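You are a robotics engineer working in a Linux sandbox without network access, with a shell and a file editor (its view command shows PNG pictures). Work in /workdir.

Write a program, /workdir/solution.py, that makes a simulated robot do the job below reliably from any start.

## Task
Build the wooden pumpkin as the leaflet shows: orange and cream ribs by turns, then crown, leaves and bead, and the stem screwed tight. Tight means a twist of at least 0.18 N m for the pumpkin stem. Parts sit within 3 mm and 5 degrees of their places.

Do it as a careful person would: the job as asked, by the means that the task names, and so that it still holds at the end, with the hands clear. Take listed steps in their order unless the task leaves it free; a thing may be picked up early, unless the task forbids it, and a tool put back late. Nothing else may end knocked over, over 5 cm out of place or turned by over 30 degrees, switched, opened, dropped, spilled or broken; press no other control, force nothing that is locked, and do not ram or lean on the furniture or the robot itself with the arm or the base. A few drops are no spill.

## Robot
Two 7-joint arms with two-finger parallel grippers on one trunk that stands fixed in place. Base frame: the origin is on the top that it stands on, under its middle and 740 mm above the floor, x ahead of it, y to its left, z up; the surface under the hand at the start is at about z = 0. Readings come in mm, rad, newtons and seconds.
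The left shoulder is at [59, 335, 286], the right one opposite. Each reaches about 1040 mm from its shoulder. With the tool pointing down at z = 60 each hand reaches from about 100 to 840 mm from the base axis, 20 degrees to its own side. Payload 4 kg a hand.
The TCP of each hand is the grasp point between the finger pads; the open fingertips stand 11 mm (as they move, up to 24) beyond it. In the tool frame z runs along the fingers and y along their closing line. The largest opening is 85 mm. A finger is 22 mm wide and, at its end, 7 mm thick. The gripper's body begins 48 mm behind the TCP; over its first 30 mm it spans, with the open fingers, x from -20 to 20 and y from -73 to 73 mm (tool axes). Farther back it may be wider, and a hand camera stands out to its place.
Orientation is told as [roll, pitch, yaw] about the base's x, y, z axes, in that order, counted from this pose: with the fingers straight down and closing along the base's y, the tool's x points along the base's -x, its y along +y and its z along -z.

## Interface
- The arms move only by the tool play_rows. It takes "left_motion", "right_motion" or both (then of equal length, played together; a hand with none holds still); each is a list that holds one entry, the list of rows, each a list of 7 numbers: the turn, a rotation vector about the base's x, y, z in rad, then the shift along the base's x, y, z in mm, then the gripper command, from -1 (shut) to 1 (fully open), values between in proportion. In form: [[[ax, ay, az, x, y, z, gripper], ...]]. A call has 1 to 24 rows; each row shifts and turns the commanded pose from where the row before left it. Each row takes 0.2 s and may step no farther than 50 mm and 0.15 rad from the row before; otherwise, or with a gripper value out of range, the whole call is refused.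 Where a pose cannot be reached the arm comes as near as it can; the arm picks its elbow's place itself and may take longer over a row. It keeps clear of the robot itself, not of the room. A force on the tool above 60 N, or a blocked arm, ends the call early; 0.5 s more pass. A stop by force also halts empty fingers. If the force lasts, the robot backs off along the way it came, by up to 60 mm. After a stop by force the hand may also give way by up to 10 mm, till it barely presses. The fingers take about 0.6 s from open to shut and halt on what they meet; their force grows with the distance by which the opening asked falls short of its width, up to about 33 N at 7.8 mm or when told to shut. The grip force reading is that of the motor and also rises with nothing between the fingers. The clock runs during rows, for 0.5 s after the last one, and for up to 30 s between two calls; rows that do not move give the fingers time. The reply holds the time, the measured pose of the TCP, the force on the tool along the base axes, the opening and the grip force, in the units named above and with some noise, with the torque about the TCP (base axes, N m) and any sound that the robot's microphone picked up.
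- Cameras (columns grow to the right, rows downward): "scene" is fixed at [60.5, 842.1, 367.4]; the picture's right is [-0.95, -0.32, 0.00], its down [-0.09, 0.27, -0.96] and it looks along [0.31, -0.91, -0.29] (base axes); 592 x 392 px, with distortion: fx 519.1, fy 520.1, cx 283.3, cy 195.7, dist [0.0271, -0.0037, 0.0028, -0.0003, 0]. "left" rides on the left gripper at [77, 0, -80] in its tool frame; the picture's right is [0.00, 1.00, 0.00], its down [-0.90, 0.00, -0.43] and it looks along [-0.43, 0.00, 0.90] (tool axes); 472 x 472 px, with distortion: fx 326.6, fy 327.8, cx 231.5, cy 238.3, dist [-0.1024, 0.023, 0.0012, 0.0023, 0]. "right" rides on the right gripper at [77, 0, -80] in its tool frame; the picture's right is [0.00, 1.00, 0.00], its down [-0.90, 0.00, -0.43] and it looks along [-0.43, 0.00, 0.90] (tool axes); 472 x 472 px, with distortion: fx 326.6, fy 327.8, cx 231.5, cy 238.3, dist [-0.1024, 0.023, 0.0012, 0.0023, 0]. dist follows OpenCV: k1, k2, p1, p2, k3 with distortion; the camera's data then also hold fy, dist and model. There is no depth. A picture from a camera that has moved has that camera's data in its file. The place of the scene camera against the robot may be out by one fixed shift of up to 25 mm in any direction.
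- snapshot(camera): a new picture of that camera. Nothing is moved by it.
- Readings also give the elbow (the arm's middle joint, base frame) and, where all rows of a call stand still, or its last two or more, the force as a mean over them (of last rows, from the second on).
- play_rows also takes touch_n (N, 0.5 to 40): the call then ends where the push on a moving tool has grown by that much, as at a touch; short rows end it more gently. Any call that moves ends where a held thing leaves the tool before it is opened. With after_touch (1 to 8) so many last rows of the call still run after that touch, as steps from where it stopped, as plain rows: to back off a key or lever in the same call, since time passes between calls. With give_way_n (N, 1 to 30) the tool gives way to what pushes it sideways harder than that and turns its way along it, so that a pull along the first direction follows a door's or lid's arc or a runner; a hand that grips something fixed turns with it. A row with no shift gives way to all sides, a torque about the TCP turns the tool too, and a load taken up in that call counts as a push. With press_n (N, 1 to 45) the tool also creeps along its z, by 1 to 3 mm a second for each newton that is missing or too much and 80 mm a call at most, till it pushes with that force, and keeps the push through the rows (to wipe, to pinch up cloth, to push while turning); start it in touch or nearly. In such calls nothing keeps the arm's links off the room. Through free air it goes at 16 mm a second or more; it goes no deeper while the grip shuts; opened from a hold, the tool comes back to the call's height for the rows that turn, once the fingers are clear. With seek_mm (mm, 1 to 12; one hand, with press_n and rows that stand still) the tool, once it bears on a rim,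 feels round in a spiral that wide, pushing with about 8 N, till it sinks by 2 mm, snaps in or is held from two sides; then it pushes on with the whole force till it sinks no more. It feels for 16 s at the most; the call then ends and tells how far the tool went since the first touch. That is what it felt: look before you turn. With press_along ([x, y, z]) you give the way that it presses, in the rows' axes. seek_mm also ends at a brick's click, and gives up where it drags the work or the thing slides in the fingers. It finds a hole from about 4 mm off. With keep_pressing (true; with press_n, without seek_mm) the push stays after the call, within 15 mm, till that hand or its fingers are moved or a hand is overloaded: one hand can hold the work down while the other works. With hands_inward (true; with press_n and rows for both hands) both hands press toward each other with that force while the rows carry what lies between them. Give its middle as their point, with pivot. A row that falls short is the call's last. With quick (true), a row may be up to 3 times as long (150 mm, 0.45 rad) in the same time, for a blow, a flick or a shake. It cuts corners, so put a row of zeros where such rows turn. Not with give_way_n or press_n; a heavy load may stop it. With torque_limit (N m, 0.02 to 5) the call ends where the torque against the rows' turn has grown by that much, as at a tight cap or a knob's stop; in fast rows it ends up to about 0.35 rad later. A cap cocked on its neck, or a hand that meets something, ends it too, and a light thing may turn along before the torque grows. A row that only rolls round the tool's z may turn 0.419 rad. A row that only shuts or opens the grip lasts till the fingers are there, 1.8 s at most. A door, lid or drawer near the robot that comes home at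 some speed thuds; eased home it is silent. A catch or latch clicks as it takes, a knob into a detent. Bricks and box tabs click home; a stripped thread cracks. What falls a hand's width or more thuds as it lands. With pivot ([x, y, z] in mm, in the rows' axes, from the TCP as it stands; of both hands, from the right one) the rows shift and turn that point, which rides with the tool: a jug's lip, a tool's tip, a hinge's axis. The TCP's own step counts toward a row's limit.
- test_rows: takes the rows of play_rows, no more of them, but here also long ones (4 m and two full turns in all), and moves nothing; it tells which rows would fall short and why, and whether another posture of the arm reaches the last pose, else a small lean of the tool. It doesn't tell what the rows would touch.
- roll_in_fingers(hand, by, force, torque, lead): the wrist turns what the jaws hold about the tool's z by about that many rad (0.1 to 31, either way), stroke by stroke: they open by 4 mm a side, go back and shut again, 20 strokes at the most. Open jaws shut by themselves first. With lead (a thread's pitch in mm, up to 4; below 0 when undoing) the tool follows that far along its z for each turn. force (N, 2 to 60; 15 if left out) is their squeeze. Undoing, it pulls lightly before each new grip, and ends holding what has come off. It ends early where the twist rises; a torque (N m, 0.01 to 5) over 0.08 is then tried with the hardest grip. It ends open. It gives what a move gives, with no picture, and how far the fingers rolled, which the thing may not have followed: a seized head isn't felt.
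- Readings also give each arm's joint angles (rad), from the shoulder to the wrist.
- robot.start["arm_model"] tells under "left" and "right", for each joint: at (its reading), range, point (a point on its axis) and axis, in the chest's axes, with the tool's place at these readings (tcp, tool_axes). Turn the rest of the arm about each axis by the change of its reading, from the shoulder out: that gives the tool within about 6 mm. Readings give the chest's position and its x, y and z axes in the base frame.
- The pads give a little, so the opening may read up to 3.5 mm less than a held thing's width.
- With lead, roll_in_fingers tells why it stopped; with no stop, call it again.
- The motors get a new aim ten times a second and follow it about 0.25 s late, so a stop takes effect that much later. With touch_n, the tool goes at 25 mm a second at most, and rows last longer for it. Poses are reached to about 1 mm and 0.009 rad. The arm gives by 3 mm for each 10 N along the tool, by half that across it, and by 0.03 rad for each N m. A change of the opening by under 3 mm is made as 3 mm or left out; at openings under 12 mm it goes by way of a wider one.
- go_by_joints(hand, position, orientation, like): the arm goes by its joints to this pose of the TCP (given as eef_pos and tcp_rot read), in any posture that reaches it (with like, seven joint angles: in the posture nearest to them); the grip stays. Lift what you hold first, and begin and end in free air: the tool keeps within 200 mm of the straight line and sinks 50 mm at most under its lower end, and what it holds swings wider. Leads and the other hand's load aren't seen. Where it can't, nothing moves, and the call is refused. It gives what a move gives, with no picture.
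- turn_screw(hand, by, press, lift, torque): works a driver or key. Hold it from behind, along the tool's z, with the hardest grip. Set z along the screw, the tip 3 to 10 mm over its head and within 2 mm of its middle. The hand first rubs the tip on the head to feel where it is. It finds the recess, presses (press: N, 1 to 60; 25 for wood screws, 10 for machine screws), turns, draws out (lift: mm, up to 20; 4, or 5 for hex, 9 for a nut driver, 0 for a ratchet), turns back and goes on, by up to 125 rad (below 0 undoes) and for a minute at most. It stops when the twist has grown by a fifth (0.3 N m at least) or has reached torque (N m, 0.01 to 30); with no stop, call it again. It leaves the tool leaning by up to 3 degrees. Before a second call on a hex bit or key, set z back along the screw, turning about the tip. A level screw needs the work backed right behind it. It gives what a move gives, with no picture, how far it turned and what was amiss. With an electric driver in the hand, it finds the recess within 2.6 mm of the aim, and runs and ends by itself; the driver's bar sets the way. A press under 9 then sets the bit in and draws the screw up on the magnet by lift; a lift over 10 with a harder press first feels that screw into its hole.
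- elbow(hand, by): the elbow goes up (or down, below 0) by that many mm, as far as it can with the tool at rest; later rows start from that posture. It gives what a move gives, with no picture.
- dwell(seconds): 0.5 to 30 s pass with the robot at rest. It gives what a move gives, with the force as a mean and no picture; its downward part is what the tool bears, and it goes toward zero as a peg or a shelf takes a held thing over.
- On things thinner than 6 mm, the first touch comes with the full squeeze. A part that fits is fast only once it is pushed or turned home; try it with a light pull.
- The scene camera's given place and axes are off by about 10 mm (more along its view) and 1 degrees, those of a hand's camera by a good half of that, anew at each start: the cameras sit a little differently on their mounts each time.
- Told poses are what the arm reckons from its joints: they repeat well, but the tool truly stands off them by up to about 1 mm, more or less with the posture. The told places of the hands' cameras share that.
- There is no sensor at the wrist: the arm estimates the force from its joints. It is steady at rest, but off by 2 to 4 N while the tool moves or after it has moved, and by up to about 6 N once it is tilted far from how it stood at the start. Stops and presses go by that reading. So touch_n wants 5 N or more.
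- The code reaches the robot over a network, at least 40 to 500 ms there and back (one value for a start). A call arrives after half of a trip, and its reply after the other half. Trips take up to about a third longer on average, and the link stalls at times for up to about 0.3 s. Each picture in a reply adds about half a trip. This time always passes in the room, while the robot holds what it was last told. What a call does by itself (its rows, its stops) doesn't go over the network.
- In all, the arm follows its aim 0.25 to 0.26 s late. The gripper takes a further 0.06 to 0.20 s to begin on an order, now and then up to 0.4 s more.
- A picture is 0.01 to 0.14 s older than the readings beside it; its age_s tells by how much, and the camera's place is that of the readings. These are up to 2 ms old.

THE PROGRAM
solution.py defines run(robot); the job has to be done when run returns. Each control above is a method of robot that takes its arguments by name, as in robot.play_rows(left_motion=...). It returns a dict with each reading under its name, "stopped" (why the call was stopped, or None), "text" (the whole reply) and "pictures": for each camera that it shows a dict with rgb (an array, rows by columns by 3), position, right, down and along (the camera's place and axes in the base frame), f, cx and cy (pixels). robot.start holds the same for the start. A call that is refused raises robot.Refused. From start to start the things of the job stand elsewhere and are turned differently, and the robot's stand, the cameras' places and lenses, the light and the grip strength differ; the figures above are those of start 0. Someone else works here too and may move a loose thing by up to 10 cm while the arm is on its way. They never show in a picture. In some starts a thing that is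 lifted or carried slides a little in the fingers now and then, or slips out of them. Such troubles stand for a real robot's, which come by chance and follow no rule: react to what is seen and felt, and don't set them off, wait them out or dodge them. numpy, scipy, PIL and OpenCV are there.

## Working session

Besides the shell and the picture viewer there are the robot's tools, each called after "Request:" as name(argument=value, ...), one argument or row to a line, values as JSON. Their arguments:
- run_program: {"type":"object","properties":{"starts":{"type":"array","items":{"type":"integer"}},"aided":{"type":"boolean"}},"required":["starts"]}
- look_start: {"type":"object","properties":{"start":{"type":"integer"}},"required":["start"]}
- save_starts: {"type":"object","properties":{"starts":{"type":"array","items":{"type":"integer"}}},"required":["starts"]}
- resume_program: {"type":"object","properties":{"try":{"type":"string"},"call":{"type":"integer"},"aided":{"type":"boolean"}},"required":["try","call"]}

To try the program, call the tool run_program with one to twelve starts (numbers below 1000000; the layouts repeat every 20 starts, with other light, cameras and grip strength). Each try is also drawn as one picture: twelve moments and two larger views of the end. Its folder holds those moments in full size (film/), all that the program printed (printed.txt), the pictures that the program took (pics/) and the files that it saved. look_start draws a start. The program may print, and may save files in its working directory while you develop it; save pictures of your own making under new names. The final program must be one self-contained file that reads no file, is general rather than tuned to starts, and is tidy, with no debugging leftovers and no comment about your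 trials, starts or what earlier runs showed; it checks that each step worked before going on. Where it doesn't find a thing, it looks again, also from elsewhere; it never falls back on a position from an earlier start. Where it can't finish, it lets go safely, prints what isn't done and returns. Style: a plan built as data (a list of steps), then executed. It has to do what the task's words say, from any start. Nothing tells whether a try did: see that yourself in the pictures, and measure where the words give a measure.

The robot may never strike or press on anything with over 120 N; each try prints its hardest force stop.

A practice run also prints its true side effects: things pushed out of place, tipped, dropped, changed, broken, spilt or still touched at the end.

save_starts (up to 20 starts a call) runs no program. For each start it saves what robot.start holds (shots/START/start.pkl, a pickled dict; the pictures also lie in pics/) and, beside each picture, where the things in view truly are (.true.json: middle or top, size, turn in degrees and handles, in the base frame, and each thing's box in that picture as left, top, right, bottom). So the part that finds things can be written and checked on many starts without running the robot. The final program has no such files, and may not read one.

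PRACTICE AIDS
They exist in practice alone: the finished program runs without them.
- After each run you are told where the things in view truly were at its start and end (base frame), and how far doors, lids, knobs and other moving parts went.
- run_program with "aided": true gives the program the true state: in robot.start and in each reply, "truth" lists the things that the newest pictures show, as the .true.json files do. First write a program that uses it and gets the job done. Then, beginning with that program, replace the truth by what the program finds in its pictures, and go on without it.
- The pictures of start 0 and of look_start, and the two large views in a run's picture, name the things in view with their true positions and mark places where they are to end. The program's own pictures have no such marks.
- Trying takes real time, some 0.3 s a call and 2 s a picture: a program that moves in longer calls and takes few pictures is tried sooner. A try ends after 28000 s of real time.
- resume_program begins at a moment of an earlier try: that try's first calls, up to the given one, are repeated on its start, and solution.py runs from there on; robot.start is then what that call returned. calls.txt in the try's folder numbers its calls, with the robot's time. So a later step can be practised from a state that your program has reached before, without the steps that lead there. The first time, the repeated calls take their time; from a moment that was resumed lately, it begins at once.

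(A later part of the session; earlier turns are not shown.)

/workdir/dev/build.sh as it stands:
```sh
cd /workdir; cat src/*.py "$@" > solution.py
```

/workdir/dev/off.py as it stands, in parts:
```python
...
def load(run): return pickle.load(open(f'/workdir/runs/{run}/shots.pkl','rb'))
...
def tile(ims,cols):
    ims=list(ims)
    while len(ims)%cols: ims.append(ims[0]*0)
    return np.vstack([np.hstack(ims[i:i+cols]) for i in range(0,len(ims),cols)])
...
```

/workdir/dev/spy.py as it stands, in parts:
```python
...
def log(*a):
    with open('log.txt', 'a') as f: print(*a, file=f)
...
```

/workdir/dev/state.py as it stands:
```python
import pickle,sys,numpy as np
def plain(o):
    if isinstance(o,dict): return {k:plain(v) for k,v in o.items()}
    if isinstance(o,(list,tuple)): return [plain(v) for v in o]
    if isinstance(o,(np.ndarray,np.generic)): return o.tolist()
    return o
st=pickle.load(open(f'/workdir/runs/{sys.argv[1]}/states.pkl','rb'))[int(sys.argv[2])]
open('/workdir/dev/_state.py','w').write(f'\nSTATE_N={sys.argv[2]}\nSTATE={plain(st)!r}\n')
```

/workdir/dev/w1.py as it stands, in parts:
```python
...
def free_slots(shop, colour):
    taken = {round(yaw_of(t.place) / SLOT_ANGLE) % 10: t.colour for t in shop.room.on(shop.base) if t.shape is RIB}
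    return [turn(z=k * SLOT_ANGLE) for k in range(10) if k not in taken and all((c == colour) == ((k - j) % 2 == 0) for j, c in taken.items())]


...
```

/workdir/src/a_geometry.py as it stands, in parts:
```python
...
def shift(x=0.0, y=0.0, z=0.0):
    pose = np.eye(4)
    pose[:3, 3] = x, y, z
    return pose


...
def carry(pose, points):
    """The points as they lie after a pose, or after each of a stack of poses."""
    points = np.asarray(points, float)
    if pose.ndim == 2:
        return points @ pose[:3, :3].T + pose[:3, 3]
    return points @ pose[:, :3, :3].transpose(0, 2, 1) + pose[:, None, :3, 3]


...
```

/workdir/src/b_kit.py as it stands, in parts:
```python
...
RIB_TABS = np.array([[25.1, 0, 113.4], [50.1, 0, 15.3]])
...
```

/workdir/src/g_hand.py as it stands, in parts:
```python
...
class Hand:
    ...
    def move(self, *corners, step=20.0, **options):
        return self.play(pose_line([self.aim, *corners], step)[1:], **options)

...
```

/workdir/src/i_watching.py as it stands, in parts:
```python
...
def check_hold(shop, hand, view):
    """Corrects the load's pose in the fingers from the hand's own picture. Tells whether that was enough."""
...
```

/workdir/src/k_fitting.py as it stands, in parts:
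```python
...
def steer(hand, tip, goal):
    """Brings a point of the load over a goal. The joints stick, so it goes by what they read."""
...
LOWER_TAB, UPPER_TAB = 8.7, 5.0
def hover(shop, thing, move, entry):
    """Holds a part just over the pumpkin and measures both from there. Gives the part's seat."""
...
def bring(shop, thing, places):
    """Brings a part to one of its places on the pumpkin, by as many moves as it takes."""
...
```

View /workdir/runs/015_start2/film.png

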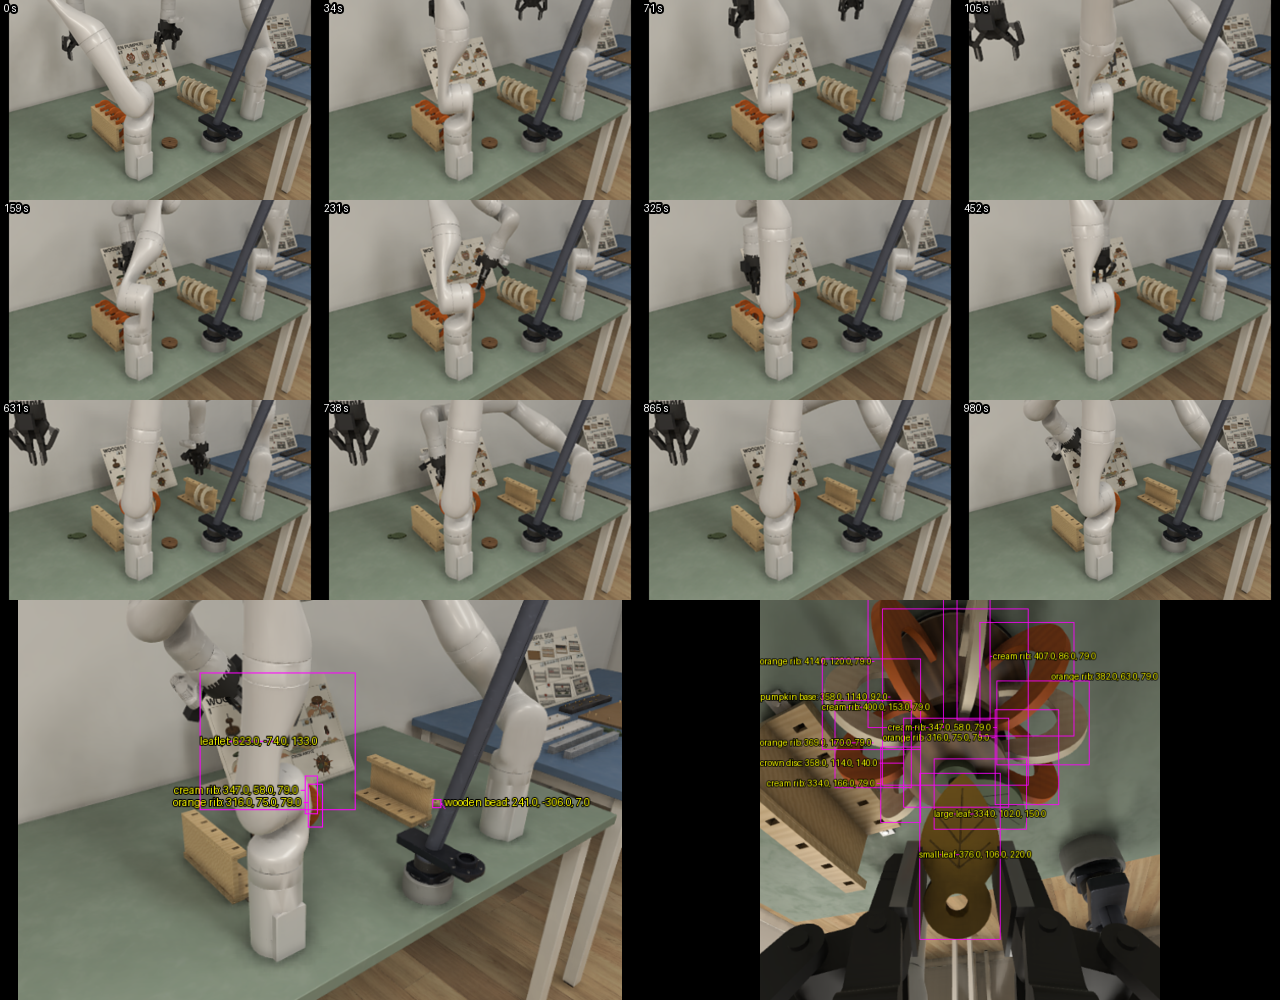

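```bash
cd /workdir; grep -v "checkpoint" runs/015_start7/log.txt | cut -c1-200 | tail -62; echo; cat runs/015_start3/log.txt | cut -c1-200
```

```text
cream rib 1 right cost 1.15 to base call 267 t 411.4 cpu 17
   measure cream rack 0.85 710 [-0.14 -0.24  0.35] [-2.21 -2.37  1.68]
   gripped 6.1 6 [-2.  -0.2 -1.3]
   measure base 0.84 381 [ 0.28  0.63 -0.11] [-1.8   2.29  3.84]
   hold cream rib 1 0.85 57 [ 1.69  1.12 -1.97] [-0.26  0.   -2.04] width 6.1 TRUE [-1.24 -0.65  1.97] tilt 1 (mine 0.5) yaw 38.0 (mine 38.4)
   hold cream rib 1 0.97 89 [ 0.09 -0.66 -0.24] [-0.   -2.18 -0.  ] width 6.1 TRUE [0.47 1.14 0.35] tilt 1 (mine 0.6) yaw 38.0 (mine 38.3)
   hold cream rib 1 0.85 57 [ 1.6   1.06 -1.43] [-0.44  0.   -2.15] width 6.1 TRUE [-1.21 -0.66  1.79] tilt 1 (mine 0.6) yaw 38.0 (mine 38.5)
   measure base 0.82 362 [-0.   -0.07  0.24] [-0.37  0.41  0.1 ]
   hold cream rib 1 0.85 55 [ 1.38 -0.08 -0.98] [ 0.09 -0.   -1.62] width 6.1 TRUE [-1.08 -1.2   1.66] tilt 1 (mine 0.6) yaw 38.0 (mine 38.5)
      sink to 6.699999999999999 [-1.3  -0.3   6.15] [-2.7 -1.9  5.2] False
      sink to 1.5 [-1.36 -0.26  5.9 ] [-0.7 -2.3 -0.2] True
      sink to 2 [-1.29 -0.47  6.01] [-0.9 -1.6 -0.8] True
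      sink to 2 [-0.87  0.04  5.77] [-0.1 -3.  -1.6] True
      sink to 2 [ 1.13 -0.14  6.85] [ 0.  -0.3 -2.2] True
      sink to 2 [0.41 0.72 6.81] [ 0.9 -0.5 -1.9] True
      sink to 2 [-0.02  0.12  5.53] [-0.6 -1.8 -1.2] True
      sink to 2 [-1.46 -0.24  0.97] [ 0.4  0.6 -0.1] True
   measure base 0.87 824 [-0.06  0.03 -0.32] [ 0.94 -2.36  0.37]
   seated 1.0 106 [0.77 0.12 2.57] [-3.8   5.83  0.8 ] TRUE [-0.58  0.42 -0.27] tilt 0 (mine 0.1) yaw 38.0 (mine 38.3)
cream rib 2 right cost 0.94 to base call 326 t 488.3 cpu 18
   measure cream rack 0.86 780 [ 0.28 -0.12  0.08] [0.78 0.57 1.66]
   gripped 6.1 6 [ 1.6 -0.7 -1.1]
   measure base 0.82 418 [0.16 0.   0.74] [ 2.4   1.19 -0.31]
   hold cream rib 2 0.89 58 [ 1.98  0.41 -1.  ] [-1.25 -0.   -3.44] width 6.1 TRUE [-1.79 -0.4   1.79] tilt 1 (mine 0.4) yaw -34.0 (mine -33.7)
   hold cream rib 2 0.9 99 [ 0.82 -0.79 -0.1 ] [-0.   -9.79 -0.  ] width 6.1 TRUE [-0.19  0.86  0.92] tilt 1 (mine 1.0) yaw -34.0 (mine -33.9)
   hold cream rib 2 0.87 58 [ 1.41  0.37 -0.22] [-1.   -0.   -2.97] width 6.1 TRUE [-1.62 -0.2   1.14] tilt 1 (mine 1.0) yaw -34.0 (mine -33.8)
   measure base 0.79 381 [-0.16 -0.28  0.3 ] [ 1.4  -0.57 -0.15]
   hold cream rib 2 0.85 56 [ 1.48  0.11 -0.38] [ 0.1  -0.   -0.96] width 6.1 TRUE [-1.2  -0.27  0.91] tilt 1 (mine 0.7) yaw -34.0 (mine -33.6)
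      sink to 6.699999999999999 [-1.82  0.32  5.32] [-2.1  2.6  3. ] False
      sink to 1.5 [-1.96  0.05  5.31] [-1.   1.3  0.1] True
      sink to 2 [-2.17  0.27  5.9 ] [-1.9  0.8  0.6] True
      sink to 2 [-1.6   0.47  5.06] [-1.1  1.2 -0.1] True
      sink to 2 [2.22 0.26 5.03] [ 0.6 -1.5 -2. ] True
      sink to 2 [0.68 0.99 7.21] [ 0.8 -1.3 -3.2] True
      sink to 2 [-1.17  1.74  8.41] [ 0.1 -1.  -2. ] True
      sink to 2 [-2.83  0.93  7.85] [-1.5 -0.7 -2.4] True
      sink to 2 [-1.61 -0.9   8.06] [-0.4 -1.1 -2.5] True
      sink to 2 [ 0.05 -0.51  7.76] [-1.1  1.5 -1.6] True
   hold cream rib 2 0.93 98 [-0.44 -0.77 -0.29] [ -0.   -25.98  -0.  ] width 6.1 TRUE [-0.13  0.94  1.15] tilt 2 (mine 2.0) yaw -34.0 (mine -33.8)
   measure base 0.8 398 [-0.22  0.12 -0.12] [-0.15 -0.11  0.03]
   hold cream rib 2 0.86 56 [ 1.94 -0.02 -0.88] [-1.09 -0.   -1.69] width 6.1 TRUE [-2.09 -0.2   1.27] tilt 1 (mine 0.7) yaw -34.0 (mine -33.8)
      sink to 6.699999999999999 [-0.63 -0.21  6.16] [-0.5 -0.1  0. ] True
      sink to 1.5 [-0.3   0.15  6.03] [ 0.4 -0.6  0.2] True
      sink to 2 [-1.02  0.22  6.26] [-0.2 -0.9 -1.3] True
      sink to 2 [-0.55  0.19  6.02] [ 0.3 -0.8 -2.4] True
      sink to 2 [0.2  0.27 5.86] [-0.9 -0.8 -3.3] True
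      sink to 2 [-0.05  0.66  5.72] [-2.9 -1.1 -3.4] True
      sink to 2 [-0.9   0.95  7.78] [-0.2 -0.7 -3.1] True
      sink to 2 [-1.12  1.18  8.17] [-0.8  0.6 -1.2] True
      sink to 2 [-0.15 -0.08  4.15] [-1.4 -0.3 -2.3] True
      sink to 2 [0.07 0.23 5.88] [ 0.3 -0.7 -3. ] True
      sink to 2 [2.81 0.24 4.47] [ 0.1  0.  -4.6] True
      sink to 2 [2.01 1.37 6.43] [-0.2 -3.3 -1.2] True
      sink to 2 [0.44 3.73 8.18] [-0.6 -2.2 -1.7] True
      sink to 2 [-0.84  3.12  7.88] [-1.2 -2.5 -1.1] True
      sink to 2 [-2.2   2.46  7.87] [-0.5 -0.7 -0.6] True
      sink to 2 [-2.72  0.9   7.47] [-2.7 -1.5 -2.4] True
      sink to 2 [-2.75 -0.32  7.58] [ 1.2 -0.2 -2.6] True
      sink to 2 [-1.   -1.32  7.28] [ 0.5 -0.4 -1.4] True
      sink to 2 [ 0.64 -1.17  7.16] [-0.5  0.6 -2.5] True
      sink to 2 [ 2.02 -0.73  7.06] [-1.5  0.2 -2.8] True
FAILED the cream rib 2 does not go in 490

FAILED the base is not where it was 44
```

```bash
cd /workdir; grep -v "checkpoint\|measure base" runs/015_start0/log.txt | cut -c1-170 | head -120
```

```text
   mounting [-3.42  0.34  7.17]
   mounting [1.8  2.27 8.9 ]
orange rib 1 left cost 2.21 to base call 81 t 170.0 cpu 12
   measure orange rack 0.88 736 [0.86 1.46 0.98] [ 5.78 -1.26 -8.08]
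   gripped 5.9 6 [ 1.  -1.5 -1.8]
   hold orange rib 1 0.98 57 [ 0.4   0.15 -0.93] [-8.46  0.   -4.57] width 5.9 TRUE [-0.22 -0.42  2.23] tilt 0 (mine 0.2) yaw -174.0 (mine -173.6)
   hold orange rib 1 0.93 56 [-0.07  0.24 -0.84] [-1.47 -0.   -2.69] width 5.9 TRUE [ 0.06 -0.38  1.68] tilt 1 (mine 0.1) yaw -174.0 (mine -173.8)
      sink to 6.699999999999999 [ 0.25 -0.89  3.42] [-0.5 -0.5  1.3] False
      sink to 1.5 [ 0.46 -0.81  0.12] [-2.5 -0.7  5.2] False
   seated 0.96 103 [2.06 0.44 2.03] [-0.62  2.32 -6.53] TRUE [-0.52  0.27 -0.28] tilt 0 (mine 0.1) yaw -174.0 (mine -174.1)
orange rib 2 left cost 1.35 to base call 107 t 211.0 cpu 13
   measure orange rack 0.88 801 [-0.57 -0.49  0.2 ] [-0.08  0.54  1.56]
   gripped 5.9 6 [ 1.  -2.  -0.5]
   hold orange rib 2 0.97 58 [ 0.8   0.3  -0.43] [-6.31  0.    0.11] width 5.9 TRUE [-0.93 -0.84  2.31] tilt 0 (mine 0.4) yaw 42.0 (mine 42.0)
   hold orange rib 2 0.95 60 [ 1.28  0.29 -0.82] [-2.57  0.    0.97] width 5.9 TRUE [-1.53 -1.47  2.61] tilt 1 (mine 0.1) yaw 42.0 (mine 41.9)
      sink to 6.699999999999999 [ 0.12 -0.77  3.37] [-0.5 -2.2  0. ] False
      sink to 1.5 [-0.05 -0.36  0.77] [-0.3 -2.7  5.5] False
   seated 0.97 104 [1.3  0.37 1.45] [ 3.62 -0.92 -1.83] TRUE [ 0.09  0.41 -0.24] tilt 0 (mine 0.1) yaw 43.0 (mine 42.3)
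orange rib 3 left cost 1.0 to base call 133 t 248.4 cpu 14
   measure orange rack 0.87 681 [-0.43 -0.1   0.15] [ 0.72 -0.44  0.6 ]
   gripped 5.9 6 [-0.3 -0.8  0.2]
   hold orange rib 3 0.87 45 [ 0.37 -0.29 -0.83] [-2.13 -0.    1.31] width 5.9 TRUE [-0.15  0.82  1.99] tilt 0 (mine 0.1) yaw -102.0 (mine -101.9)
   hold orange rib 3 0.95 57 [ 0.35  0.09 -0.96] [-8.27  0.   -3.41] width 5.9 TRUE [ 0.05 -0.72  2.43] tilt 0 (mine 0.5) yaw -102.0 (mine -101.7)
      sink to 6.699999999999999 [ 0.33 -0.18  4.11] [-1.6 -3.1  2.9] False
      sink to 1.5 [-0.04 -0.22 -0.05] [-1.3 -0.7  5.5] False
   seated 1.0 97 [-0.05  0.72  2.32] [ 7.27 -4.65 -6.34] TRUE [-0.57 -0.53 -0.88] tilt 0 (mine 0.2) yaw -102.0 (mine -102.0)
orange rib 4 left cost 0.54 to base call 158 t 286.9 cpu 15
   measure orange rack 0.85 531 [-0.3   0.04 -0.18] [1.11 0.68 1.49]
   gripped 5.9 6 [ 0.5 -1.8  0.7]
   hold orange rib 4 0.9 53 [-0.16  0.13  1.1 ] [-13.36   0.    -1.33] width 5.9 TRUE [-1.09 -0.19  2.48] tilt 3 (mine 0.6) yaw -30.0 (mine -30.2)
   hold orange rib 4 0.93 62 [-0.25  0.09  1.08] [ 0.87  0.   -0.82] width 5.9 TRUE [-1.27 -1.08  2.06] tilt 3 (mine 0.5) yaw -30.0 (mine -30.0)
      sink to 6.699999999999999 [ 0.63 -0.4  10.54] [ 0.  -0.7 -0.7] True
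      sink to 6.699999999999999 [ 1.51 -0.26 10.26] [ 0.7 -2.9  1.4] True
      sink to 6.699999999999999 [ 1.43  1.28 10.6 ] [ 0.3 -1.5 -0.2] True
      sink to 6.699999999999999 [ 0.12  1.56 10.1 ] [-0.2 -1.  -0.4] True
      sink to 6.699999999999999 [-0.45  0.55 10.  ] [ 0.  -2.3  2.3] True
      sink to 6.699999999999999 [-0.08 -0.75  9.07] [ 0.1 -0.8  0.1] True
      sink to 6.699999999999999 [ 1.4  -2.08  8.51] [ 0.  -1.2  1.3] True
   hold orange rib 4 0.97 101 [ 0.61 -1.4   2.65] [   0.   -125.92   -0.  ] width 5.9 TRUE [-0.95  0.49  0.18] tilt 8 (mine 7.5) yaw -30.0 (mine -29.9)
   hold orange rib 4 0.98 62 [ 0.51  0.02 -1.56] [-1.95  0.   -0.14] width 5.9 TRUE [-0.4  -0.53  1.98] tilt 1 (mine 0.2) yaw -30.0 (mine -29.9)
      sink to 6.699999999999999 [0.27 0.43 8.2 ] [ 0.2 -1.4 -0.1] True
      sink to 6.699999999999999 [ 2.5  -0.25  7.91] [-0.4 -1.7  0.5] True
      sink to 6.699999999999999 [0.8  2.12 8.  ] [ 0.6 -1.4  0.6] True
      sink to 6.699999999999999 [ 0.33 -0.14  7.6 ] [ 0.1 -1.3  7.2] False
      sink to 6.699999999999999 [-2.84  0.33  7.56] [-0.7 -2.   1.1] True
      sink to 6.699999999999999 [-0.04 -2.57  7.11] [-0.5 -2.2  6.5] False
      sink to 6.699999999999999 [ 2.61 -0.91  6.14] [-0.9 -2.6  8.9] False
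      sink to 1.5 [ 6.74 -1.15  3.97] [-0.7 -1.2  1.2] True
      sink to 2 [ 1.4  -0.3   3.86] [ 0.2 -2.2 -0.4] True
      sink to 2 [ 1.66 -0.66  3.23] [-1.5 -2.5  0.7] True
      sink to 2 [ 3.93 -1.2   2.44] [-1.9 -0.5  0.1] True
      sink to 2 [2.01 1.11 1.96] [-1.1 -1.6  0.2] True
   seated 0.51 44 [-0.2   2.81 -2.23] [ 19.13 -21.46  17.98] TRUE [-7.4  66.78 -0.87] tilt 0 (mine 0.2) yaw 42.0 (mine -29.8)
orange rib 5 left cost 1.8 to base call 279 t 451.0 cpu 19
   measure orange rack 0.85 411 [ 0.28  0.19 -1.44] [-23.04  -0.24  -0.63]
   gripped 5.9 6 [ 0.6 -4.8  0.1]
   hold orange rib 5 0.95 62 [ 0.2   0.41 -0.38] [-14.95  -0.    -0.78] width 5.9 TRUE [-1.29 -1.1   2.01] tilt 1 (mine 0.9) yaw 115.0 (mine 114.6)
   hold orange rib 5 0.98 51 [ 0.95  0.07 -1.6 ] [-0.05 -0.    0.3 ] width 5.9 TRUE [-2.12 -0.71  3.2 ] tilt 2 (mine 0.3) yaw 114.0 (mine 113.9)
      sink to 6.699999999999999 [-0.05  0.28  9.04] [-0.9 -1.2  1.7] True
      sink to 6.699999999999999 [1.34 0.08 9.28] [ 1.2 -2.   1.1] True
      sink to 6.699999999999999 [0.73 1.51 6.25] [ 0.3 -1.1  0.3] True
      sink to 1.5 [0.   1.61 6.47] [ 0.  -1.6  0.1] True
      sink to 2 [0.03 1.25 5.88] [-1.  -1.8  1.4] True
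      sink to 2 [0.11 0.58 6.01] [-0.2 -3.5  0.8] True
      sink to 2 [1.49 0.99 6.05] [-0.6 -1.4 -0.3] True
      sink to 2 [1.31 1.41 5.67] [-1.  -4.   1.8] True
      sink to 2 [-1.28  1.14  4.71] [-1.  -0.2  0.4] True
      sink to 2 [-1.64  0.79  7.85] [-2.3 -1.6 -0.6] True
      sink to 2 [-2.16 -1.11  9.21] [-0.7 -0.9  1.6] True
      sink to 2 [ 0.25 -0.82  9.21] [-0.1 -0.5  2. ] True
   hold orange rib 5 0.94 133 [-1.46 -2.76  0.16] [ 0.    8.88 -0.  ] width 5.9 TRUE [-0.87  2.14  1.13] tilt 2 (mine 0.7) yaw 114.0 (mine 114.0)
   hold orange rib 5 0.97 57 [-0.39 -0.19  0.21] [-1.1  -0.   -0.93] width 5.9 TRUE [ 0.11 -0.97  0.96] tilt 1 (mine 0.3) yaw 114.0 (mine 114.1)
      sink to 6.699999999999999 [-0.05 -0.06  8.62] [ 0.1 -1.2  0.5] True
      sink to 6.699999999999999 [ 1.58 -0.45  8.68] [ 0.3 -1.1 -0.5] True
      sink to 6.699999999999999 [-0.52  1.07  5.06] [ 0.9 -0.8  3.6] False
      sink to 1.5 [-0.89  0.54  0.06] [2.4 0.5 7.6] False
   seated 1.0 73 [-3.5  -3.23  1.15] [-33.98 -31.5   46.24] TRUE [-1.02 -0.08 -1.28] tilt 1 (mine 0.2) yaw 117.0 (mine 114.2)
cream rib 1 right cost 0.91 to base call 373 t 580.0 cpu 20
   measure cream rack 0.88 714 [ 1.61 -0.32 -0.05] [ 0.28 -0.29 -1.  ]
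   gripped 5.9 6 [0.2 0.  0.5]
   hold cream rib 1 0.99 68 [ 0.2  -0.25 -1.03] [-0.12  0.   -0.77] width 5.9 TRUE [-1.03  0.5   1.23] tilt 1 (mine 0.4) yaw 6.0 (mine 6.0)
   hold cream rib 1 0.97 68 [ 0.64 -0.11 -1.02] [ 0.47 -0.   -0.97] width 5.9 TRUE [-1.46 -0.29  1.63] tilt 1 (mine 0.4) yaw 6.0 (mine 6.1)
      sink to 6.699999999999999 [0.19 0.11 3.19] [-0.4  0.1  0.5] False
      sink to 1.5 [0.29 0.25 1.09] [-1.5 -1.8  6.1] False
   seated 0.92 98 [1.28 0.74 1.9 ] [ 9.49 -7.17 -7.56] TRUE [-0.59 -0.67  0.2 ] tilt 0 (mine 0.1) yaw 6.0 (mine 6.6)
cream rib 2 right cost 0.22 to base call 401 t 629.6 cpu 21
   measure cream rack 0.89 792 [-0.47 -0.14  0.06] [-0.51 -0.88  0.69]
   gripped 5.9 6 [-1.1  0.1  0.6]
   hold cream rib 2 0.98 65 [-1.09  0.38 -0.75] [-1.6   0.   -0.02] width 5.9 TRUE [ 0.51 -0.19  1.02] tilt 1 (mine 0.4) yaw 150.0 (mine 150.5)
   hold cream rib 2 0.99 66 [-0.96 -0.12 -1.09] [-0.69  0.   -1.7 ] width 5.9 TRUE [-0.02 -0.42  1.94] tilt 1 (mine 0.8) yaw 151.0 (mine 151.0)
      sink to 6.699999999999999 [ 0.3  -0.03 10.93] [-1.1 -0.2  1.8] True
      sink to 6.699999999999999 [ 1.9  -0.28  6.38] [-0.1  0.1  1.4] True
      sink to 1.5 [ 1.95 -0.5   6.48] [0.5 0.1 1.4] True
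      sink to 2 [ 1.21 -0.01  1.74] [-3.4  2.4  1.3] True
   seated 1.0 98 [ 0.52 -0.79  1.79] [ 1.02  0.31 11.35] TRUE [-0.46 -0.22  0.1 ] tilt 0 (mine 0.2) yaw 151.0 (mine 150.7)
cream rib 3 right cost 0.39 to base call 433 t 675.8 cpu 23
   measure cream rack 0.87 676 [ 0.23 -0.23  0.01] [-0.92  0.07  0.65]
   gripped 5.9 6 [-4.1 -0.1  1.3]
   hold cream rib 3 0.96 67 [-0.08  0.75 -1.16] [ 0.57 -0.    0.86] width 5.9 TRUE [-0.97 -0.67  1.33] tilt 1 (mine 0.4) yaw 78.0 (mine 78.3)
   hold cream rib 3 0.99 69 [-0.18 -0.13 -0.99] [ 0.13 -0.   -0.54] width 5.9 TRUE [-0.79 -0.65  0.95] tilt 1 (mine 0.4) yaw 78.0 (mine 78.3)
      sink to 6.699999999999999 [ 0.32 -0.16  5.19] [-2.2 -0.9  4.8] False
      sink to 1.5 [ 0.3  -0.22  4.96] [-1.2 -0.8  1.2] True
      sink to 2 [-0.18 -0.05  0.13] [-0.6  4.   4.9] False
   seated 1.0 98 [ 0.56 -0.14  1.5 ] [-2.26 -1.03 -1.96] TRUE [-0.7   0.06 -0.42] tilt 0 (mine 0.1) yaw 78.0 (mine 78.4)
cream rib 4 right cost 0.59 to base call 463 t 718.0 cpu 25
   measure cream rack 0.86 587 [ 0.24 -0.21  0.08] [ 2.03 -0.72  1.24]
   gripped 5.9 6 [0.  1.7 0. ]
   hold cream rib 4 0.97 66 [ 0.21 -0.9  -0.94] [ 0.01 -0.   -0.52] width 5.9 TRUE [-0.83  0.26  1.44] tilt 0 (mine 0.2) yaw -65.0 (mine -65.3)
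   hold cream rib 4 0.97 63 [-0.26 -0.29 -0.98] [-0.08 -0.    1.07] width 5.9 TRUE [-0.45  0.69  2.  ] tilt 0 (mine 0.2) yaw -65.0 (mine -65.3)
      sink to 6.699999999999999 [ 0.6  -0.12  4.  ] [-1.1  0.6  1.5] True
      sink to 1.5 [ 0.58  0.23 -0.4 ] [-0.3  1.7  4.6] False
   seated 0.93 93 [0.2  0.27 1.65] [ 6.25 -0.88  1.27] TRUE [-0.69 -0.33 -0.51] tilt 0 (mine 0.1) yaw -66.0 (mine -65.6)
cream rib 5 right cost 1.43 to base call 488 t 755.9 cpu 25
   measure cream rack 0.85 499 [ 0.04 -0.04 -0.42] [ 2.36 -1.47  1.78]
   gripped 5.9 6 [-1.1  1.3  0.1]
   hold cream rib 5 0.96 67 [-0.46 -0.36 -1.35] [-1.87 -0.   -0.56] width 5.9 TRUE [0.2  0.08 1.75] tilt 1 (mine 0.1) yaw -138.0 (mine -137.6)
   hold cream rib 5 0.99 67 [-0.89 -0.3  -1.12] [ 0.84  0.   -0.56] width 5.9 TRUE [0.5  0.72 1.82] tilt 1 (mine 0.2) yaw -137.0 (mine -137.2)
      sink to 6.699999999999999 [-0.56  0.12  7.78] [-1.5  0.3  1.3] True
      sink to 6.699999999999999 [ 1.31 -0.36  4.58] [-1.   1.4  2.6] False
      sink to 1.5 [ 1.24 -0.45  4.24] [-0.3  1.5  0.5] True
```

```bash
cd /workdir; cat > dev/v1.py <<'E'
exec(open('dev/off.py').read())
run=sys.argv[1]; S=load(run); ns=[int(a) for a in sys.argv[2:]]
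if not ns: print([(s['n'],s['cam'][0]) for s in S])
else:
    ims=[s['pic']['rgb'][...,::-1].copy() for s in S if s['n'] in ns]
    cv2.imwrite('/tmp/a.png',cv2.resize(tile(ims,min(3,len(ims))),None,fx=1.2,fy=1.2,interpolation=cv2.INTER_CUBIC))
E
python dev/v1.py 015_start7; python dev/v1.py 015_start0; cat runs/015_start7/calls.txt | sed -n 326,380p | cut -c1-150
```

```text
[(0, 's'), (0, 'r'), (0, 'l'), (7, 'l'), (10, 'l'), (13, 'l'), (16, 'l'), (19, 'l'), (23, 'r'), (26, 'r'), (29, 'r'), (32, 'r'), (35, 'r'), (41, 'r'), (44, 'r'), (47, 'r'), (51, 'r'), (54, 'r'), (57, 'r'), (62, 'l'), (66, 'l'), (69, 'l'), (72, 'l'), (75, 'l'), (79, 'l'), (83, 'l'), (91, 'l'), (94, 'l'), (104, 'l'), (110, 'r'), (118, 'r'), (121, 'r'), (131, 'r'), (135, 'r'), (143, 'r'), (146, 'r'), (157, 'r'), (161, 'r'), (169, 'r'), (172, 'r'), (209, 'l'), (214, 'r'), (233, 'r'), (238, 'r'), (247, 'r'), (250, 'r'), (267, 'r'), (272, 'r'), (280, 'r'), (283, 'l'), (287, 'r'), (290, 'r'), (326, 'r'), (330, 'r'), (339, 'r'), (342, 'l'), (346, 'r'), (349, 'r'), (396, 'l'), (401, 'r')]
[(0, 's'), (0, 'r'), (0, 'l'), (7, 'l'), (10, 'l'), (13, 'l'), (16, 'l'), (19, 'l'), (23, 'r'), (26, 'r'), (29, 'r'), (32, 'r'), (35, 'r'), (41, 'r'), (44, 'r'), (48, 'r'), (52, 'r'), (55, 'r'), (58, 'r'), (64, 'l'), (68, 'l'), (71, 'l'), (75, 'l'), (78, 'l'), (81, 'l'), (85, 'l'), (93, 'l'), (96, 'l'), (107, 'l'), (111, 'l'), (119, 'l'), (122, 'l'), (133, 'l'), (137, 'l'), (145, 'l'), (148, 'l'), (158, 'l'), (162, 'l'), (170, 'l'), (173, 'l'), (216, 'r'), (222, 'l'), (279, 'l'), (283, 'l'), (291, 'l'), (294, 'l'), (348, 'r'), (353, 'l'), (373, 'l'), (379, 'r'), (387, 'r'), (390, 'r'), (401, 'r'), (405, 'r'), (413, 'r'), (416, 'r'), (433, 'r'), (437, 'r'), (445, 'r'), (448, 'r'), (463, 'r'), (467, 'r'), (476, 'r'), (479, 'r'),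 (488, 'r'), (492, 'r'), (500, 'r'), (503, 'r'), (522, 'r'), (528, 'l')]
326 488.4 s snapshot
327 489.6 s play_rows
328 493.2 s play_rows
329 494.3 s dwell
330 494.4 s snapshot
331 495.8 s play_rows
332 497.9 s play_rows
333 498.9 s play_rows
334 500.3 s play_rows
335 501.3 s play_rows
336 506.9 s play_rows
337 508.3 s play_rows
338 509.4 s dwell
339 509.5 s snapshot
340 515.0 s play_rows
341 516.1 s dwell
342 516.2 s snapshot
343 517.4 s dwell
344 522.8 s play_rows
345 523.9 s dwell
346 524.0 s snapshot
347 525.5 s play_rows
348 526.6 s dwell
349 526.8 s snapshot
350 528.0 s play_rows
351 528.8 s play_rows
352 530.4 s play_rows
353 531.7 s play_rows
354 532.5 s play_rows
355 533.3 s play_rows
356 534.1 s play_rows
357 534.9 s play_rows
358 536.2 s play_rows
359 537.2 s play_rows
360 538.0 s play_rows
361 538.8 s play_rows
362 539.6 s play_rows
363 540.4 s play_rows
364 541.8 s play_rows
365 542.8 s play_rows
366 543.6 s play_rows
367 544.4 s play_rows
368 545.2 s play_rows
369 546.0 s play_rows
370 547.4 s play_rows
371 548.4 s play_rows
372 549.2 s play_rows
373 550.0 s play_rows
374 550.9 s play_rows
375 552.2 s play_rows
376 553.2 s play_rows
377 554.0 s play_rows
378 555.3 s play_rows
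379 556.4 s play_rows
380 557.2 s play_rows
```

```bash
cd /workdir; python dev/v1.py 015_start7 330 339 342 349 396 401
```

```text
(no output)
```

View /tmp/a.png

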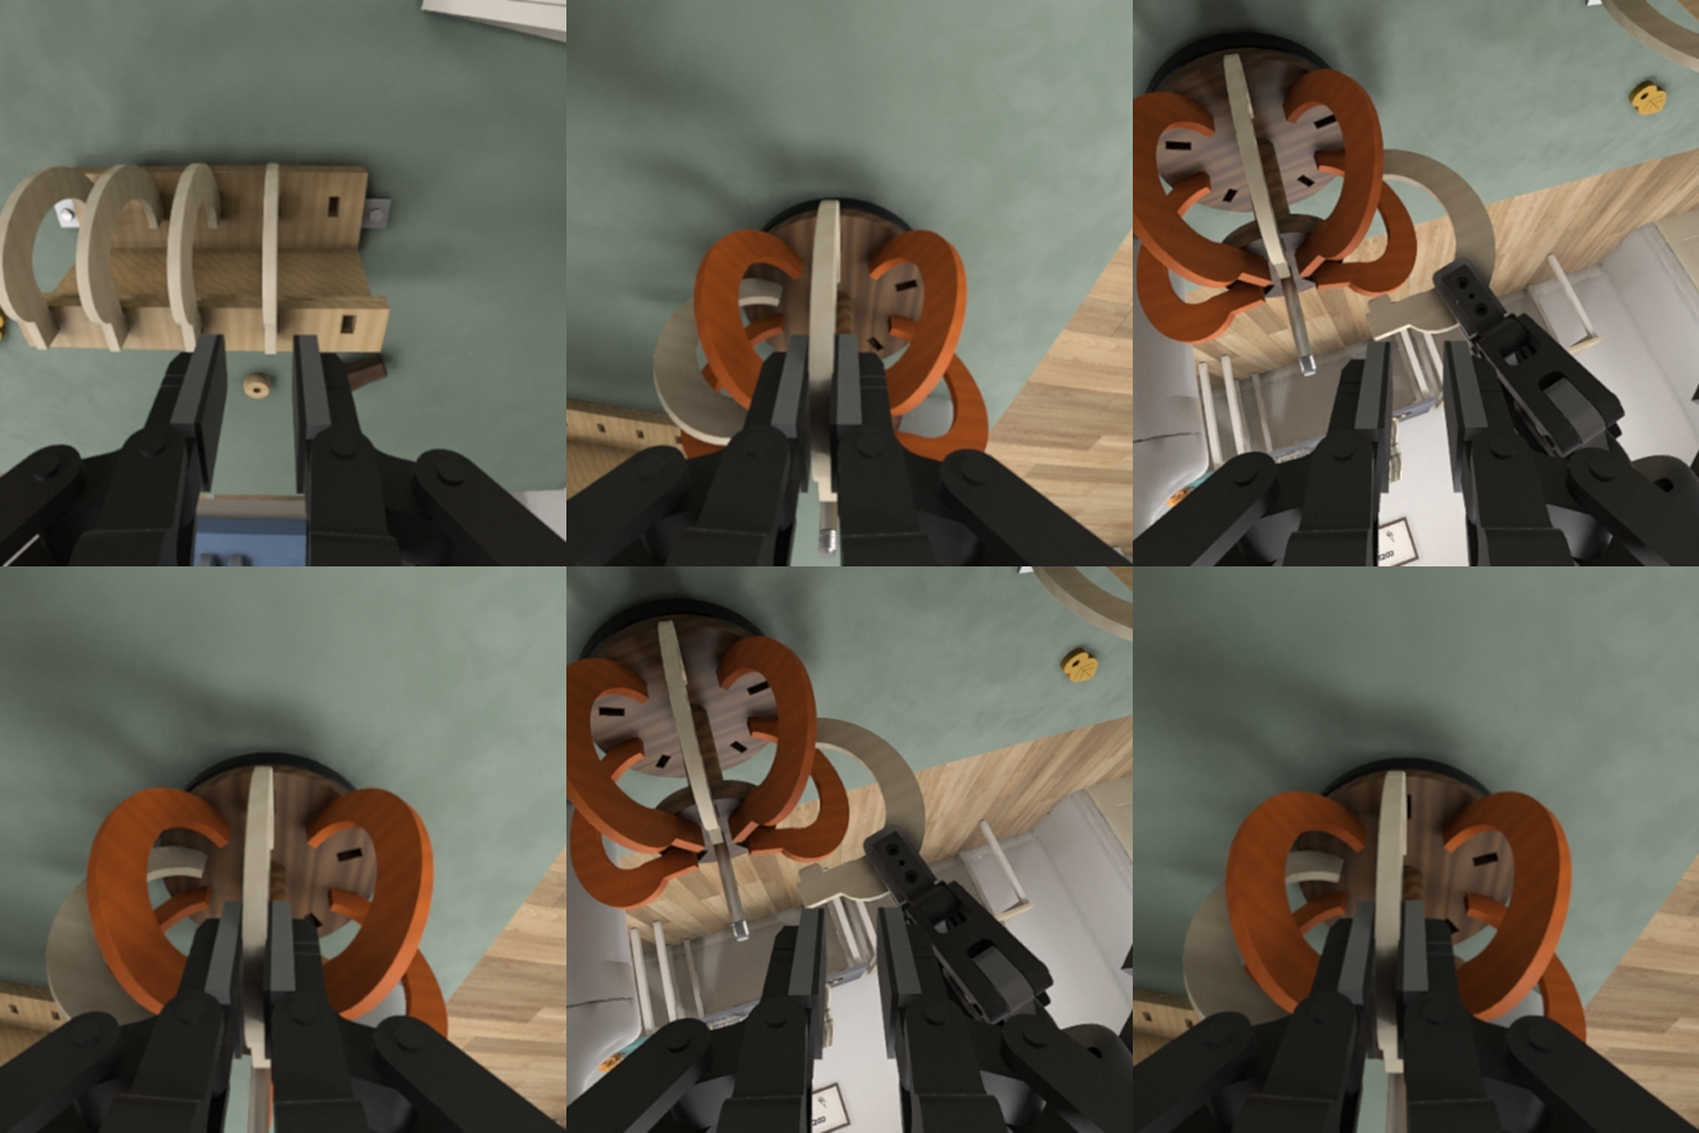

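```bash
cd /workdir
cat > dev/x1.py <<'E'

def tabs(hand, seat):
    return carry(inv(seat) @ hand.load.pose, RIB_TABS) - RIB_TABS

def enter_rib(shop, thing, move, probes):
    hand, seat = move.hand, hover(shop, thing, move, LOWER_TAB)
    steer(hand, RIB_TABS[1], carry(seat, RIB_TABS[1]))
    f0 = hand.force.copy(); R = seat[:3, :3].T
    for k in range(22):
        hand.move(shift(z=-1) @ hand.aim)
        log('     step', k, tabs(hand, seat).ravel(), R @ (hand.force - f0), R @ hand.moment, 'aim-pose', R @ (hand.aim - hand.pose)[:3, 3])
        if (hand.force - f0)[2] > 22 or tabs(hand, seat)[0, 2] < -1: break
    return True
def know_hold(shop, hand, view): check_hold(shop, hand, view)
def work(shop):
    for n in (2, 3, 4, 5): bring(shop, shop.things[f'cream rib {n}'], free_slots(shop, 'cream'))
E
python dev/state.py 015_start7 326; sh dev/build.sh dev/spy.py dev/stub.py dev/_state.py dev/w1.py dev/x1.py
```

```text
(no output)
```

Request:
resume_program(
  try="runs/015_start7",
  call=326,
  aided=true,
)

```text
start 7: the program ran to its end; ended at 685 s after 167 calls; force stops 0; side effects: none; picture: runs/016_start7/film.png
truly, at the start (base frame, mm): pumpkin base middle [258.0, -360.0, 92.0], turned 146.0 degrees; orange rib middle [165.0, -142.0, 69.0], turned -45.0 degrees; orange rib middle [195.0, -113.0, 69.0], turned -45.0 degrees; orange rib middle [224.0, -83.0, 69.0], turned -45.0 degrees; orange rib middle [254.0, -53.0, 69.0], turned -45.0 degrees; orange rib middle [284.0, -24.0, 69.0], turned -45.0 degrees; cream rib middle [494.0, -471.0, 69.0], turned 135.0 degrees; cream rib middle [524.0, -442.0, 69.0], turned 135.0 degrees; cream rib middle [553.0, -412.0, 69.0], turned 135.0 degrees; cream rib middle [583.0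, -382.0, 69.0], turned 135.0 degrees; cream rib middle [613.0, -352.0, 69.0], turned 135.0 degrees; crown disc middle [-50.0, -176.0, 6.0], turned 94.0 degrees; large leaf middle [149.0, 162.0, 4.0], turned 19.0 degrees; small leaf middle [481.0, -678.0, 4.0], turned -79.0 degrees; wooden bead middle [718.0, -542.0, 7.0], turned 45.0 degrees; pumpkin stem middle [773.0, -450.0, 12.0], turned 158.0 degrees
truly, at the end (base frame, mm): pumpkin base middle [258.0, -360.0, 92.0], turned 146.0 degrees; orange rib middle [275.0, -306.0, 79.0], turned 71.0 degrees; orange rib middle [315.0, -358.0, 79.0], turned 2.0 degrees; orange rib middle [278.0, -414.0, 79.0], turned -70.0 degrees; orange rib middle [213.0, -395.0, 79.0], turned -142.0 degrees; orange rib middle [211.0, -328.0, 79.0], turned 146.0 degrees; cream rib middle [201.0, -362.0, 79.0], turned -178.0 degrees; cream rib middle [254.0, -234.0, 16.0], turned -173.0 degrees; cream rib middle [243.0, -415.0, 79.0], turned -106.0 degrees; cream rib middle [317.0, -400.0, 79.0], turned -34.0 degrees; cream rib middle [303.0, -325.0, 79.0], turned 38.0 degrees; crown disc middle [-50.0, -176.0, 6.0], turned 94.0 degrees; large leaf middle [149.0, 162.0, 4.0], turned 19.0 degrees; small leaf middle [481.0, -678.0, 4.0], turned -79.0 degrees; wooden bead middle [718.0, -542.0, 7.0], turned 45.0 degrees; pumpkin stem middle [773.0, -450.0, 12.0], turned 158.0 degrees
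```

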